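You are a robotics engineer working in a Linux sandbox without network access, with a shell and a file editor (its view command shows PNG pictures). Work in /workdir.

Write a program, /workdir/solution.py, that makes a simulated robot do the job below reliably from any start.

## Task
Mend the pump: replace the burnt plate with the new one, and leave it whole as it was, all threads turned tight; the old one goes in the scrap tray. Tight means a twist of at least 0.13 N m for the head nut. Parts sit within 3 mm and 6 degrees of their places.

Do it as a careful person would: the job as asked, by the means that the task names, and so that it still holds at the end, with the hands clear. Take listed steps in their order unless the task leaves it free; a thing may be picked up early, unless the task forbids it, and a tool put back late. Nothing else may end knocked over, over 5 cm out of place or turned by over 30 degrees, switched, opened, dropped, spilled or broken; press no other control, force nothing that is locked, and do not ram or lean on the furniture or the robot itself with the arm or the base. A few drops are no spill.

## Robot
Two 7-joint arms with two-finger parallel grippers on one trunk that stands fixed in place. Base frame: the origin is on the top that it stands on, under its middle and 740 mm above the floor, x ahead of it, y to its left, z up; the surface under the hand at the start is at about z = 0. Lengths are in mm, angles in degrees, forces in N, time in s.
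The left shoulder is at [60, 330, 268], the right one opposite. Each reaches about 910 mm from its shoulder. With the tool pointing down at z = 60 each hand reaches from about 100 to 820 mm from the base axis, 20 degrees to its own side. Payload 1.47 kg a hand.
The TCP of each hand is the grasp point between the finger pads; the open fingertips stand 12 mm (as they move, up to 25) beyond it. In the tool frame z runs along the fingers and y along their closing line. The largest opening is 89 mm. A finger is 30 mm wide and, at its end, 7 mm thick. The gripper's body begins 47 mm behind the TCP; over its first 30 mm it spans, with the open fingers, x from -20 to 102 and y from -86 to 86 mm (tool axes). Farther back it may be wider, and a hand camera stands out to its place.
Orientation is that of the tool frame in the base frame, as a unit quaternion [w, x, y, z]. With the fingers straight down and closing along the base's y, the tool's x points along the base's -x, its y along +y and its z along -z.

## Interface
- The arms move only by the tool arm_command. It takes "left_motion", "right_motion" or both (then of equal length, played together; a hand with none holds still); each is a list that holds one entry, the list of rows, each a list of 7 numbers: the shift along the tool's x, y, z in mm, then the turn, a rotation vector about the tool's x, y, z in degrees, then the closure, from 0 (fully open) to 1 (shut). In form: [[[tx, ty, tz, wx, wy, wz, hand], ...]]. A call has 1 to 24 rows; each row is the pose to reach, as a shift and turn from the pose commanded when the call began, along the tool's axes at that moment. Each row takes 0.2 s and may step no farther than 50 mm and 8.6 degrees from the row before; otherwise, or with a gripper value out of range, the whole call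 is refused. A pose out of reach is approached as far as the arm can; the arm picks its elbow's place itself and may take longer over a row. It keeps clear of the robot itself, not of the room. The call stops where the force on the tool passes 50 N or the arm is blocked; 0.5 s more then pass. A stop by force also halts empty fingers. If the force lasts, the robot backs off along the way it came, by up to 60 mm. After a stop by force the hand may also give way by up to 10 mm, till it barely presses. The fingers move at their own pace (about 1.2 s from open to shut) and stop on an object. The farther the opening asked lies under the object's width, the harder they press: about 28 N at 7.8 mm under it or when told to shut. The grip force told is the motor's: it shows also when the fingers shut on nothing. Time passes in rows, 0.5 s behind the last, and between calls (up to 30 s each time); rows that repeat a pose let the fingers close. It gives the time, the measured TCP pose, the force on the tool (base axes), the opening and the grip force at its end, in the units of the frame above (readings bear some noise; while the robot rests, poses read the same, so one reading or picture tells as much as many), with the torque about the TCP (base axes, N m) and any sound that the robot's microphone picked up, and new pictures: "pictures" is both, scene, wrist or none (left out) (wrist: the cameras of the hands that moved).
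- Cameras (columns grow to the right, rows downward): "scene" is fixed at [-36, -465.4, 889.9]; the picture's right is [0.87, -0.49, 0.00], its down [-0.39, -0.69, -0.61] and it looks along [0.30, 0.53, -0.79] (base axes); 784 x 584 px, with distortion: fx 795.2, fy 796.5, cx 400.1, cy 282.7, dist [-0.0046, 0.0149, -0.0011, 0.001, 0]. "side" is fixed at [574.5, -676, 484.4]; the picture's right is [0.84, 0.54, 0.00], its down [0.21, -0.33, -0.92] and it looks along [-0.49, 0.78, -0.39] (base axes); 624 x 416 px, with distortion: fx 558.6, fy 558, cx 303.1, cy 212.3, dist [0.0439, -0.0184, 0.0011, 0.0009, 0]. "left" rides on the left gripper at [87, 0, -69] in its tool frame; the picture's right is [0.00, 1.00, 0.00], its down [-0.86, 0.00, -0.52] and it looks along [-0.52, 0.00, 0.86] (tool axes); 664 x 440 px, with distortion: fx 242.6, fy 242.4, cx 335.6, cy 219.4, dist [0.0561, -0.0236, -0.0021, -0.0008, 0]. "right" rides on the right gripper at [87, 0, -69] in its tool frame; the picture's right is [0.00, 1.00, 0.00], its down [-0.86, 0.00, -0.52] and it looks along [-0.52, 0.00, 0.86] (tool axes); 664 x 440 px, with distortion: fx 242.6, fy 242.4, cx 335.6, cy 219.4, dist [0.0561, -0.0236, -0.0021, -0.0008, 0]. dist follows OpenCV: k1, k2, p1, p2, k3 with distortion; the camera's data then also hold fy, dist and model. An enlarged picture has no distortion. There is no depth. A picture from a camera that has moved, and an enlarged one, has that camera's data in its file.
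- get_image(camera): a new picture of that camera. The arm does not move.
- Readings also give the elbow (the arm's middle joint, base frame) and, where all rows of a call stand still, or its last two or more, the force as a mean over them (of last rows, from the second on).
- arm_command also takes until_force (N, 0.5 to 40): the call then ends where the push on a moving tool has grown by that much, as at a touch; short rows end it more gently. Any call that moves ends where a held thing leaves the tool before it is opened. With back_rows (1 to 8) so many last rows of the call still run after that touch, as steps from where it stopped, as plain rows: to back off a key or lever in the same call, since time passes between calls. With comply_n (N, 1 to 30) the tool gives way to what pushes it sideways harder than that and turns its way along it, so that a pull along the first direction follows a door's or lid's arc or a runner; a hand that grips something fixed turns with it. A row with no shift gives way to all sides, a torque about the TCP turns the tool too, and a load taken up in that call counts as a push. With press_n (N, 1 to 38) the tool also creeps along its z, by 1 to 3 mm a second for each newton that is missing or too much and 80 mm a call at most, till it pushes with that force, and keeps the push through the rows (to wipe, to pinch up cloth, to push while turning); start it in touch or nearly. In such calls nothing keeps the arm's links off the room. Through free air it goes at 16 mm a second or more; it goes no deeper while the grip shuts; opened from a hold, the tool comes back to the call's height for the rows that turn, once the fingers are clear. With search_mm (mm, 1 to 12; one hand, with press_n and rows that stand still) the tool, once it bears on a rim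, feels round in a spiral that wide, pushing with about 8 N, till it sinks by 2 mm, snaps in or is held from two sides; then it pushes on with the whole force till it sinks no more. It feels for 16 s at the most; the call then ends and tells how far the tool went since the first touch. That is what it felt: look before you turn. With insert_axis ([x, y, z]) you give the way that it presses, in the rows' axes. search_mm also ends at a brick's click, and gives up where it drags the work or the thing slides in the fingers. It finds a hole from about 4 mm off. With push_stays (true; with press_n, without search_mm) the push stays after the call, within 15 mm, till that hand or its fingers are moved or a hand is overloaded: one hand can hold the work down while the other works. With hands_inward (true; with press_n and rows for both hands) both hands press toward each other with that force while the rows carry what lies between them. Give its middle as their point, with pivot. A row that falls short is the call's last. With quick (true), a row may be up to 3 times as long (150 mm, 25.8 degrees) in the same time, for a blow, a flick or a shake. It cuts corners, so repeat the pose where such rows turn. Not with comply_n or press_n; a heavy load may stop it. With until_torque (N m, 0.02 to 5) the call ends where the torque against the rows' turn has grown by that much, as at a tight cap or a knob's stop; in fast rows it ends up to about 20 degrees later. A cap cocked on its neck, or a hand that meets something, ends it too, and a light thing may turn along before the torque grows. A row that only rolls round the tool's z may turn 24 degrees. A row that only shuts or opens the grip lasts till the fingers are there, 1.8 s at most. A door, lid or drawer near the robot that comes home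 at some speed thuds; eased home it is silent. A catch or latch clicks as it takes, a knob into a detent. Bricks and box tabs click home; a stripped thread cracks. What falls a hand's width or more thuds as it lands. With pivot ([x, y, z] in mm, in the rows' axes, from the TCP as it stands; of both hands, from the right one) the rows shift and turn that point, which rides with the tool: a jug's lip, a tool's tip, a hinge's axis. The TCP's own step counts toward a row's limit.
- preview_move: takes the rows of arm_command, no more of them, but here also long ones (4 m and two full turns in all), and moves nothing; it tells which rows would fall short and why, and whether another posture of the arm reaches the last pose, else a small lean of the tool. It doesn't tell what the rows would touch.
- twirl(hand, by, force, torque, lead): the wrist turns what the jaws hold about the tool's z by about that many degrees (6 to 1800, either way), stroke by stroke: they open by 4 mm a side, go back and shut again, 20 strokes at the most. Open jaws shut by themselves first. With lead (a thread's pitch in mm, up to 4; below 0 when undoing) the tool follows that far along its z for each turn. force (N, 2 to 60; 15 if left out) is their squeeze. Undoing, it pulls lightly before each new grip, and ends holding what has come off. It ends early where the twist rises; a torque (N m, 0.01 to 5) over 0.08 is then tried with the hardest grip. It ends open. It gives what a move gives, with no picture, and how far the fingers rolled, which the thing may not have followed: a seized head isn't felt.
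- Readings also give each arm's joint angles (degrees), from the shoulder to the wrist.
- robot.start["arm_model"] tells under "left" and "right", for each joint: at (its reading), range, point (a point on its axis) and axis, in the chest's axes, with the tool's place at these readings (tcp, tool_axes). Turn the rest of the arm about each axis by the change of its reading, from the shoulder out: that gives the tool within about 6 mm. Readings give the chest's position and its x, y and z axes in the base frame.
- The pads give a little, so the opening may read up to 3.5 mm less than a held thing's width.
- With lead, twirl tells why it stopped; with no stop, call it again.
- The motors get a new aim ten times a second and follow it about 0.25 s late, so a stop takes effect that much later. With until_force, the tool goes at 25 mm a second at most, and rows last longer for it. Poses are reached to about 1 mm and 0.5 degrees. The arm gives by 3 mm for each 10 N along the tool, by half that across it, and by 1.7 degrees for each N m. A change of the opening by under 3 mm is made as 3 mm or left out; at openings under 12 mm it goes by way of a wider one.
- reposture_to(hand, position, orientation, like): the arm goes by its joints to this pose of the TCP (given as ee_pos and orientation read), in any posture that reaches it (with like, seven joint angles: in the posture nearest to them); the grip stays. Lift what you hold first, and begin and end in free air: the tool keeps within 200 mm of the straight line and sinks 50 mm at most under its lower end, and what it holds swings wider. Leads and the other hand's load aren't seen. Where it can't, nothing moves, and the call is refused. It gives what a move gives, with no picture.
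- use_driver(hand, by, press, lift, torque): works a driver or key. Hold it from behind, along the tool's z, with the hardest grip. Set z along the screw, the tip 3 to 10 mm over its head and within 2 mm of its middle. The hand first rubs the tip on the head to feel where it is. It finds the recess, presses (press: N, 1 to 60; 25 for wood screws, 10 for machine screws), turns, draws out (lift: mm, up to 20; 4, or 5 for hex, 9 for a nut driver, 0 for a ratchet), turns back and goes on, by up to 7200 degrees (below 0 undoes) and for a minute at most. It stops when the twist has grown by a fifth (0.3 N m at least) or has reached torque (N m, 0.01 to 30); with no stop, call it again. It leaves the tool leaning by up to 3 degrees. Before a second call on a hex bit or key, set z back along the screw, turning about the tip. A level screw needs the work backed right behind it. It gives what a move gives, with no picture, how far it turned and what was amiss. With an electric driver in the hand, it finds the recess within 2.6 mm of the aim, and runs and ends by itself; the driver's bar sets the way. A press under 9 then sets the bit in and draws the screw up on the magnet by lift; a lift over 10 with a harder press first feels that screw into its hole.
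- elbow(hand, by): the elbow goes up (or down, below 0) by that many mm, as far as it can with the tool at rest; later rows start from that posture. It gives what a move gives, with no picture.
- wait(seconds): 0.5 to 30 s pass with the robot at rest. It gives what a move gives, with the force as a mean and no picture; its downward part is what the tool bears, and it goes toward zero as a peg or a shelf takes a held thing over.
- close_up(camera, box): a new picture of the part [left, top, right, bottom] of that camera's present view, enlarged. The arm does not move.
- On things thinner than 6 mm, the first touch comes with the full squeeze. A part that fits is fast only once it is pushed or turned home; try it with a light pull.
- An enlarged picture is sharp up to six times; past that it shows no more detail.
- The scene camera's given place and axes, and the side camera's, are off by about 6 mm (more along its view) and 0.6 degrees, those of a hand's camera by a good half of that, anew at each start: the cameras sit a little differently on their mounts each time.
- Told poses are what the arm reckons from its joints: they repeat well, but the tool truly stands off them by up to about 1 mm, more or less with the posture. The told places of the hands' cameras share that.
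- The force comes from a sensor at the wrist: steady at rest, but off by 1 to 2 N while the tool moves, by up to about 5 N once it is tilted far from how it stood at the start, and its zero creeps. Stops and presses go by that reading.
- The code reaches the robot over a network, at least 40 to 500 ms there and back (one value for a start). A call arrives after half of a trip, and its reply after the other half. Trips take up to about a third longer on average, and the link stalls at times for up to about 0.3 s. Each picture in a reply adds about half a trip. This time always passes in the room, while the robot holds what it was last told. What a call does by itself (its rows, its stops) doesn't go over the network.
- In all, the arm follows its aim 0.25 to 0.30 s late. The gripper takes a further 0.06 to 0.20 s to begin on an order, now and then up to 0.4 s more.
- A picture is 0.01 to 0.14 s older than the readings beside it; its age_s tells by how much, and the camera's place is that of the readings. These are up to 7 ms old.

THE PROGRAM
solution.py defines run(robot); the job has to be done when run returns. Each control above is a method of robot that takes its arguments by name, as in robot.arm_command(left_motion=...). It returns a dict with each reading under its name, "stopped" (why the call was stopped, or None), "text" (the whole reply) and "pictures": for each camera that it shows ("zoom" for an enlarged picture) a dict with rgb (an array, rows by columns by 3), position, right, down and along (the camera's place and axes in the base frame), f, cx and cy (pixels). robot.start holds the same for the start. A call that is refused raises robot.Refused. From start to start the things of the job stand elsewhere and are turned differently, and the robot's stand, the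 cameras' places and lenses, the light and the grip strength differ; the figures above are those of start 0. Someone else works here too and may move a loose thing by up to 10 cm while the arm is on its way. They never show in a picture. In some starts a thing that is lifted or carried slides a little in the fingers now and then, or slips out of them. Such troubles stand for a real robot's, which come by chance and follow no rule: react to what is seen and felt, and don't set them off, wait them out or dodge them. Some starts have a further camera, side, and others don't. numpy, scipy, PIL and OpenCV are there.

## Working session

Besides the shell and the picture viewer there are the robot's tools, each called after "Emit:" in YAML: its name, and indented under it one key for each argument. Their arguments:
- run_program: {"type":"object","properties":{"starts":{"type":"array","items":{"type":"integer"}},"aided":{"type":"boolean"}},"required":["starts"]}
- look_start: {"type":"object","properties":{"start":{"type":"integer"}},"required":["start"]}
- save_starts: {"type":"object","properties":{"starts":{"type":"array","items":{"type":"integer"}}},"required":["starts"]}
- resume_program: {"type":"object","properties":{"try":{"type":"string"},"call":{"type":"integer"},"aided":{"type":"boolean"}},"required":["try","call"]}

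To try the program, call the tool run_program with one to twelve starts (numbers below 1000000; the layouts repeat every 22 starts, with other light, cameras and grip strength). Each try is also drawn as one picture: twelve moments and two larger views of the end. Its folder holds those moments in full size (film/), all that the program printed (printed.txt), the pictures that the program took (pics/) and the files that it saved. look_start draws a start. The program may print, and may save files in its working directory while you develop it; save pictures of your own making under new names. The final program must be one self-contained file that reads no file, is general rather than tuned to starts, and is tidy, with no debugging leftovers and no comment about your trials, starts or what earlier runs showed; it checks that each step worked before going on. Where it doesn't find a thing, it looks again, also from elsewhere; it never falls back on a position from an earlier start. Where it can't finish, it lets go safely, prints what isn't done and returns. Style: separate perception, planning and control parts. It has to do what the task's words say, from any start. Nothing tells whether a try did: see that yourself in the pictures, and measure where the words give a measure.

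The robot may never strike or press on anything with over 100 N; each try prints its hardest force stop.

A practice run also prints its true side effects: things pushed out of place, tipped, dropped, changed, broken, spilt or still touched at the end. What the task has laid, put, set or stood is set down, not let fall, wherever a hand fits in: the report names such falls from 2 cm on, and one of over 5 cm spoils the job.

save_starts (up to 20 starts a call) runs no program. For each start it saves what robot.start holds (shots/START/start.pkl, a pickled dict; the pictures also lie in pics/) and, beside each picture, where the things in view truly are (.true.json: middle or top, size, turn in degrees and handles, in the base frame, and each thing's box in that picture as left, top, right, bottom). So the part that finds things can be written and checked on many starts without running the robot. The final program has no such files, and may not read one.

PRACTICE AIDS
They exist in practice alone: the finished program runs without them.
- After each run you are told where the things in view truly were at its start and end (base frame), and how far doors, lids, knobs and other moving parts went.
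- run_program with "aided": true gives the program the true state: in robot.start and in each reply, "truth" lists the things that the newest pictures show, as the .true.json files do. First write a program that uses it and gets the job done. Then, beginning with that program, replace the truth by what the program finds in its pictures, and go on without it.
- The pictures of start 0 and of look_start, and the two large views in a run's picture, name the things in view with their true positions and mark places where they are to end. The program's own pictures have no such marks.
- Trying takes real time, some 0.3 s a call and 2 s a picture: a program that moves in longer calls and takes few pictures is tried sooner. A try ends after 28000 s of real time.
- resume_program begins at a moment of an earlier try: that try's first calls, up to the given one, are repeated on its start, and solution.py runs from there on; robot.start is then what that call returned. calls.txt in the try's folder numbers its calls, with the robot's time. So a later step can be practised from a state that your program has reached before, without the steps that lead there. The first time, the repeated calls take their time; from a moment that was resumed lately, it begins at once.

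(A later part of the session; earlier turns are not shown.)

View /workdir/runs/013_start5/film.png

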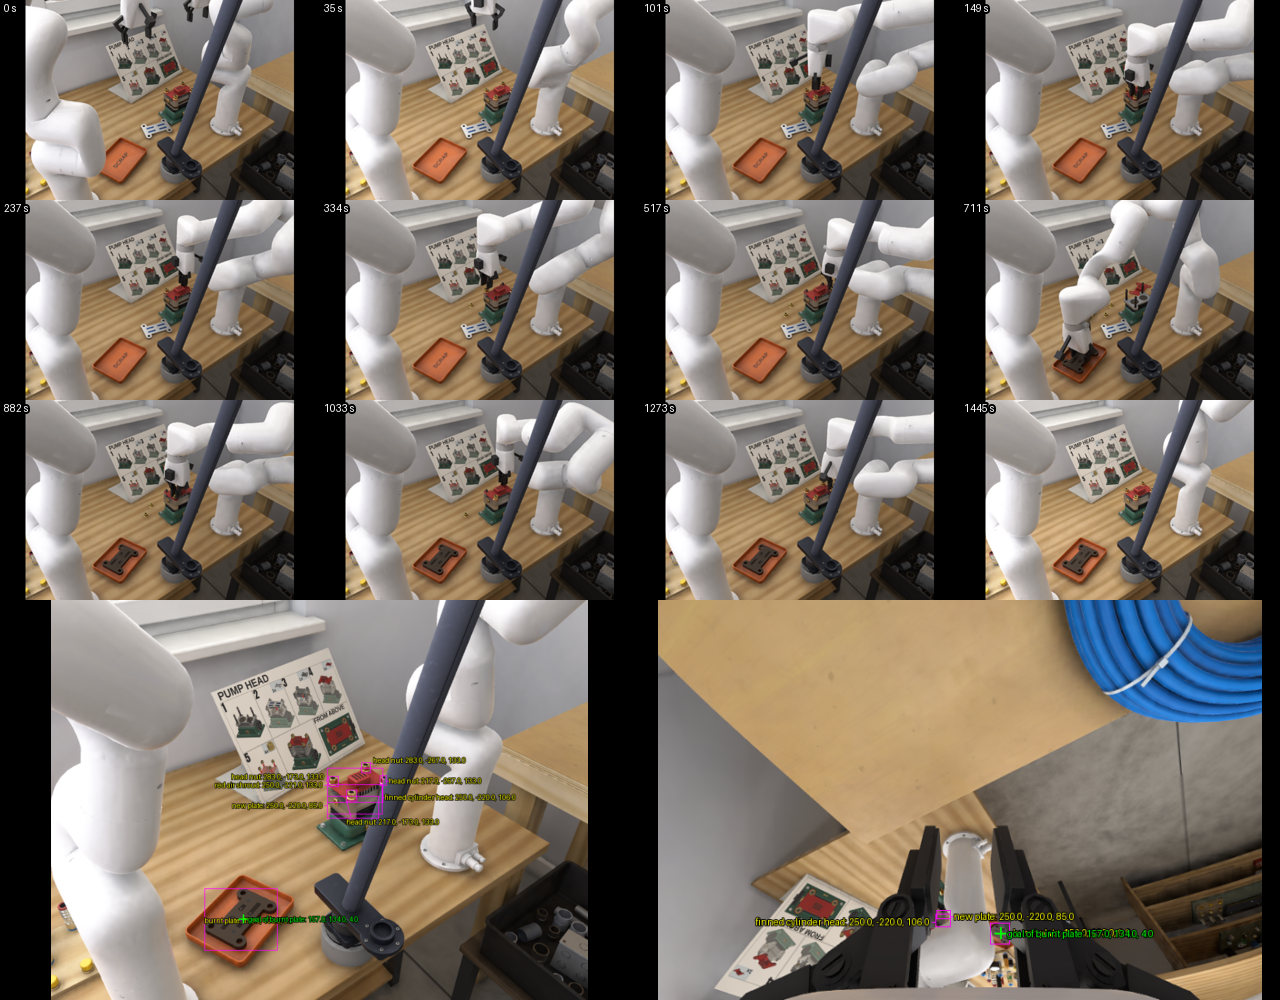

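```bash
cd /workdir; cat > dev/v.sh <<'EOF'
#!/bin/sh
# usage: v.sh run from to   (prints calls from..to compactly)
awk -v a=$2 -v b=$3 '{ if ($1 ~ /^[0-9]+$/) n=$1; if (n>=a && n<=b) print }' runs/$1/log.txt | sed -e 's/  */ /g' -e "s/'until_force'/uf/; s/'until_torque'/ut/; s/ (right hand)//; s/, /,/g; s/\[ /[/g; s/ \]/]/g" | cut -c1-${4:-230}
EOF
chmod +x dev/v.sh; grep -E '^(>>|!!|<<|real)|  #' runs/013_start5/log.txt | sed -e 's/  */ /g' | cut -c1-170 | grep -v -E '>> (grasp|carry)'
```

```text
 # search PUMP [ 253. -222. 0. 90. 0.] 0.49
 # search NEW_PLATE [220. -72. 0. 78. 0.] 0.47
 # search TRAY [160. 132. 0. 114. 0.] 0.77
>> measure_pump
 # 34 rest PUMP exp [ 253. -222. 0. 90. 0.] diff [-0.96 3.65 1.39 -0.04 0.27 0.21] [0.86] TRUE [250.0, -220.0, 133.0] -90.0 0
 # 38 rest PUMP exp [ 253. -222. 0. 90. 0.] diff [ 1.2 0.2 1.37 -0.06 -0.12 0.08] [0.86] TRUE [250.0, -220.0, 133.0] -90.0 0
 # 42 rest PUMP exp [ 253. -222. 0. 90. 0.] diff [ 4.3 2.49 1.71 0.05 -0.14 0.14] [0.84] TRUE [250.0, -220.0, 133.0] -90.0 0
>> drag new plate
<< drag 5.5
<< grasp 0.4 ('right', array([ 0. , 0. , 24.34, 0. , 180. ]))
>> unscrew first nut
 # 46 rest NUT exp [ 217.31 -173.41 125. 90.12 0. ] diff [ 0.06 -0.53 0.18 -0.03 -0.03 0. ] [0.64] TRUE [217.0, -173.0, 133.0] -90.0 0
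 # 90 held NUT exp [ 217.79 -172.63 190.1 165.41 0.26] diff [ 0.25 -0.48 0.38 0.12 -0.18 0. ] [0.99, 0.99, 0.99] TRUE [218.0, -173.0, 197.0] 136.0 0
>> set_down first nut
 # 94 held NUT exp [ 370.21 -235.27 55.47 59.75 0.26] diff [-0.11 -0.19 -0.25 0. -0.12 0. ] [0.92, 0.92, 0.92] TRUE [369.0, -235.0, 62.0] 30.0 0
 # 101 rest NUT exp [ 370.4 -235.35 0. 60. 0. ] diff [-0.74 -0.23 0.18 -0.03 0.03 0. ] [0.77] TRUE [370.0, -236.0, 8.0] 30.0 0
>> unscrew second nut
 # 104 rest NUT exp [ 283.5 -267.28 125. 90.12 0. ] diff [-0.16 0.04 0.76 0.07 0.05 0. ] [0.64] TRUE [283.0, -267.0, 133.0] -90.0 0
 # 144 held NUT exp [ 283.12 -267.34 188.8 136.31 0.11] diff [-0.26 -0.19 0.33 0.07 -0.08 0. ] [0.91, 0.91, 0.91] TRUE [283.0, -268.0, 196.0] -74.0 0
>> set_down second nut
 # 147 held NUT exp [ 370.66 -145.11 54.93 59.9 0.27] diff [-0.01 -0.25 -0.32 0.01 0.09 0. ] [0.93, 0.93, 0.93] TRUE [370.0, -145.0, 62.0] -150.0 0
 # 154 rest NUT exp [ 370.4 -145.35 0. 60. 0. ] diff [-0.23 0.32 0.64 0.08 -0. -0. ] [0.68] TRUE [369.0, -145.0, 8.0] -150.0 0
>> unscrew third nut
 # 157 rest NUT exp [ 283.31 -173.28 125. 90.12 0. ] diff [-0.26 -0.22 0.39 0.1 0.02 -0. ] [0.66] TRUE [283.0, -173.0, 133.0] -90.0 0
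 # 200 held NUT exp [ 283.15 -172.87 189.3 155.04 0.46] diff [ 0.39 -0.24 1.47 0.02 -0.08 0. ] [0.96, 0.96, 0.96] TRUE [283.0, -173.0, 197.0] 125.0 1
>> set_down third nut
 # 205 held NUT exp [326.16 -84.91 54.27 29.8 0.08] diff [-0.03 -0.53 -0.3 -0.1 0.18 0. ] [0.91, 0.92, 0.91] TRUE [325.0, -85.0, 61.0] 0.0 0
 # 212 rest NUT exp [325.4 -85.35 0. 30. 0. ] diff [-0.1 0.03 0.17 -0.02 0.01 -0. ] [0.72] TRUE [325.0, -85.0, 8.0] 0.0 0
>> unscrew fourth nut
 # 215 rest NUT exp [ 217.5 -267.41 125. 90.12 0. ] diff [-0.17 -0.03 0.26 0.21 0.02 -0. ] [0.62] TRUE [217.0, -267.0, 133.0] -90.0 0
 # 270 held NUT exp [ 216.59 -267.28 189.3 111.76 0.58] diff [-0.66 -0.41 0.28 0.12 -0.16 0. ] [0.89, 0.9, 0.9] TRUE [217.0, -268.0, 196.0] 82.0 1
>> set_down fourth nut
 # 274 held NUT exp [ 280.89 -370.14 54.78 -29.91 0.31] diff [ 0.09 -0.24 -0.33 -0.04 -0.01 -0. ] [0.97, 0.97, 0.97] TRUE [281.0, -370.0, 62.0] -60.0 0
 # 281 rest NUT exp [ 280.4 -370.35 0. -30. 0. ] diff [-0.14 0.18 0.51 0.01 -0.01 -0. ] [0.72] TRUE [280.0, -370.0, 8.0] -60.0 0
<< grasp 0.4 ('right', array([ 0. , 0. , 30.63, 0. , 180. ]))
 # 285 rest SHROUD exp [ 250.4 -220.35 122. 90.12 0. ] diff [ 0.04 -0.22 -0.13 -0. -0.02 -0.02] [0.89] TRUE [250.0, -220.0, 133.0] -90.0 0
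 # 291 held SHROUD exp [ 250.07 -220.59 229.57 90.16 0.36] diff [ 0.4 -0.48 0.34 0.49 -0.12 -0.04] [0.94, 0.93, 0.94] TRUE [250.0, -220.0, 241.0] -90.0 0
>> set_down shroud
 # 295 held SHROUD exp [ 401.26 -355.33 108.01 -59.89 0.15] diff [ 0.32 0.49 -0.17 -0.06 -0.06 0.06] [0.95, 0.68, 0.77] TRUE [402.0, -355.0, 119.0] 120.0 0
 # 302 rest SHROUD exp [ 400.4 -355.35 0. -60. 0. ] diff [ 0.29 0.02 -0.09 0.09 -0.18 -0.25] [0.99] TRUE [400.0, -355.0, 11.0] 120.0 0
<< grasp 0.4 ('right', array([ 0. , 0. , 28.94, 0. , 180. ]))
 # 306 rest HEAD exp [ 250.4 -220.35 90. 90.12 0. ] diff [ 0.29 -0.26 -0.44 0.07 0.01 -0.03] [0.87] TRUE [250.0, -220.0, 106.0] -90.0 0
 # 312 held HEAD exp [ 250.02 -220.98 197.86 90. 0.23] diff [ 0.69 -0.44 -0.72 -0.02 -0.25 0.13] [0.82, 0.8, 0.43] TRUE [250.0, -220.0, 213.0] -90.0 0
>> set_down cylinder head
 # 315 held HEAD exp [400.24 4.52 107.14 30.15 0.1 ] diff [ 0.53 -0.05 -0.19 -0.31 -0.23 0.07] [0.79, 0.79, 0.61] TRUE [400.0, 5.0, 124.0] -150.0 0
 # 322 rest HEAD exp [400.4 4.65 0. 30. 0. ] diff [ 0.65 0.37 -0.36 0.02 -0.11 0.11] [0.96] TRUE [400.0, 6.0, 16.0] -150.0 0
<< grasp 0.5 ('right', array([ 0. , 0. , 24.34, 0. , 180. ]))
 # 325 rest BURNT_PLATE exp [ 250.4 -220.35 80. 90.12 0. ] diff [-0.04 -0.39 0.18 0.01 0.06 -0.02] [0.74] TRUE [250.0, -220.0, 85.0] -90.0 0
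 # 331 held BURNT_PLATE exp [ 250.53 -220.4 187.16 90.16 0.16] diff [ 0.55 -0.36 0.35 -0.17 -0.02 0.03] [0.96, 0.96, 0.69] TRUE [250.0, -219.0, 192.0] -90.0 0
>> put_in_tray burnt plate
 # 336 held BURNT_PLATE exp [160.07 132.07 111.91 114.02 0.33] diff [-0.2 0.06 -0.82 -0.02 -0.02 -0.06] [0.94, 0.95, 0.7] TRUE [159.0, 132.0, 116.0] -66.0 0
 # 339 rest TRAY exp [160. 132. 0. 114. 0.] diff [ 3.1 1.4 -0.49 0.01 -0. -0.05] [0.98] TRUE [157.0, 134.0, 4.0] -66.0 None
 # 344 rest BURNT_PLATE exp [160. 132. 4. 114. 0.] diff [ 1.33 -0.82 -0.46 0.05 0.09 0.01] [0.98] TRUE [159.0, 133.0, 9.0] -66.0 0
<< grasp 0.4 ('right', array([ 0. , 0. , 24.34, 0. , 180. ]))
 # 347 rest NEW_PLATE exp [220. -72. 0. 78. 0.] diff [ 0.29 0.78 0.2 0.07 -0.05 -0.99] [0.96] TRUE [218.0, -72.0, 5.0] -103.0 0
 # 353 held NEW_PLATE exp [218.93 -72.44 108.06 77.09 0.11] diff [-0.57 -0.29 0.61 0.04 -0.11 0.12] [0.98, 0.98, 0.78] TRUE [219.0, -73.0, 113.0] -103.0 0
>> fit new plate
 # 356 held NEW_PLATE exp [ 250.42 -220.64 186.37 89.95 0.2 ] diff [-0.02 -0.24 0.07 0.05 -0.01 -0.08] [0.98, 0.98, 0.68] TRUE [250.0, -220.0, 191.0] -90.0 0
 # 365 rest NEW_PLATE exp [ 250.4 -220.35 80. 90.12 0. ] diff [ 0.43 -0.37 0.37 0.07 -0.07 -0.21] [0.82] TRUE [250.0, -220.0, 85.0] -90.0 0
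<< grasp 0.4 ('right', array([ 0. , 0. , 28.94, 0. , 180. ]))
 # 368 rest HEAD exp [400.89 5.35 0. 30.11 0. ] diff [-0.11 0. -0.18 -0.07 -0.06 0.02] [0.99] TRUE [400.0, 6.0, 16.0] -150.0 0
 # 374 held HEAD exp [399.56 5.48 108.26 30.02 0.32] diff [ 0.28 -0.39 -0.27 -0.18 -0.44 0.04] [0.78, 0.79, 0.66] TRUE [399.0, 6.0, 124.0] -150.0 0
>> fit cylinder head
 # 377 held HEAD exp [ 251.31 -220.31 197.99 90.2 0.45] diff [-0.02 0.07 0.02 -0.04 0.09 0.07] [0.82, 0.82, 0.45] TRUE [251.0, -220.0, 214.0] -90.0 1
 # 386 rest HEAD exp [ 250.4 -220.35 90. 90.12 0. ] diff [ 0.42 -0.38 -0.23 0.08 -0.11 0.02] [0.88] TRUE [250.0, -220.0, 106.0] -90.0 0
<< grasp 0.7 ('right', array([ 0. , 0. , 30.63, 0. , 180. ]))
 # 390 rest SHROUD exp [ 400.57 -355.61 0. -60.25 0. ] diff [-0.29 -0.44 -0.01 0.06 -0.17 0. ] [0.99] TRUE [400.0, -355.0, 11.0] 120.0 0
 # 396 held SHROUD exp [ 398.99 -355.14 108.27 -60.26 0.23] diff [ 0.9 -0.39 0.16 0.21 -0.26 0.11] [0.95, 0.7, 0.95] TRUE [399.0, -356.0, 119.0] 120.0 0
>> fit shroud
 # 400 held SHROUD exp [ 250.8 -220.48 229.22 90.28 0.38] diff [-0.41 0.07 0.17 -0.06 0. -0.04] [0.95, 0.92, 0.95] TRUE [250.0, -221.0, 240.0] -90.0 0
 # 409 rest SHROUD exp [ 250.4 -220.35 122. 90.12 0. ] diff [-0.55 0.18 -0.09 0.09 -0.17 0.09] [0.86] TRUE [250.0, -221.0, 133.0] -90.0 0
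<< grasp 0.4 ('right', array([ 0. , 0. , 29.7, 0. , 180. ]))
 # 412 rest NUT exp [ 370.18 -236.19 0. 60. 0. ] diff [ 0.19 -0.02 0.24 -0.01 -0.01 -0. ] [0.78] TRUE [370.0, -236.0, 8.0] 30.0 0
 # 418 held NUT exp [ 369.67 -236.74 54.9 59.49 0.36] diff [ 1.91 -0.27 1.14 -0.04 -0.52 0. ] [0.9, 0.9, 0.9] TRUE [370.0, -235.0, 63.0] 29.0 0
>> screw_on first nut
 # 422 held NUT exp [ 217.85 -173.1 189.12 165.07 0.22] diff [ 0.28 0.27 -0.1 -0.07 0.09 0. ] [0.99, 0.99, 0.99] TRUE [218.0, -174.0, 196.0] 135.0 0
<< grasp 0.1 ('right', array([ 0. , 0. , 29.7, 0. , 180. ]))
 # 462 rest NUT exp [ 369.83 -145.76 0. 60. 0. ] diff [ 0.28 -0.1 0.4 0.03 -0.03 -0. ] [0.68] TRUE [369.0, -145.0, 8.0] -150.0 0
 # 468 held NUT exp [ 369.57 -145.65 54.9 59.75 0.11] diff [ 0.46 -0.45 1.08 -0.03 -0.15 0. ] [0.93, 0.93, 0.91] TRUE [369.0, -145.0, 63.0] -150.0 0
>> screw_on second nut
 # 471 held NUT exp [ 284.19 -267.02 189.09 135.59 0.38] diff [-0.25 0.06 -0.63 0. -0.07 -0. ] [0.93, 0.93, 0.93] TRUE [284.0, -268.0, 195.0] -74.0 1
<< grasp 0.0 ('right', array([ 0. , 0. , 29.7, 0. , 180. ]))
 # 510 rest NUT exp [325.21 -85.42 0. 30. 0. ] diff [ 0.31 0.14 0.01 0.01 -0.05 0. ] [0.68] TRUE [325.0, -85.0, 8.0] 0.0 0
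 # 516 held NUT exp [324.91 -85.01 55. 29.54 0.36] diff [ 1.38 -0.13 1.82 -0.08 -0.13 0. ] [0.93, 0.93, 0.66] TRUE [325.0, -85.0, 63.0] 0.0 0
>> screw_on third nut
 # 521 held NUT exp [ 283.8 -173.61 189.72 155.29 0.15] diff [-0.28 -0.42 -0.51 -0.02 0.14 0. ] [0.98, 0.98, 0.98] TRUE [284.0, -174.0, 196.0] 125.0 0
<< grasp 0.3 ('right', array([ 0. , 0. , 29.7, 0. , 180. ]))
 # 562 rest NUT exp [ 280.09 -369.97 0. -30. 0. ] diff [ 0.51 0.04 0.3 0.02 -0.02 -0. ] [0.69] TRUE [280.0, -370.0, 8.0] -60.0 0
 # 568 held NUT exp [ 280.25 -369.87 54.8 -30.38 0.34] diff [ 0.22 -0.65 1.18 0.21 0.03 0. ] [0.94, 0.95, 0.94] TRUE [280.0, -370.0, 63.0] -60.0 0
>> screw_on fourth nut
 # 572 held NUT exp [ 216.75 -267.05 189.58 111.6 0.43] diff [-0.1 0.27 0.1 0.09 -0.11 0. ] [0.88, 0.88, 0.59] TRUE [216.0, -267.0, 196.0] 82.0 1
>> tighten first nut
>> tighten second nut
>> tighten third nut
>> tighten fourth nut
>> inspect
 # 661 rest PUMP exp [ 250.4 -220.35 0. 90.12 0. ] diff [-0.51 -0.38 0.12 -0.07 0. 0.01] [0.77] TRUE [250.0, -221.0, 133.0] -90.0 0
>> leave
real 1325.3613975048065
```

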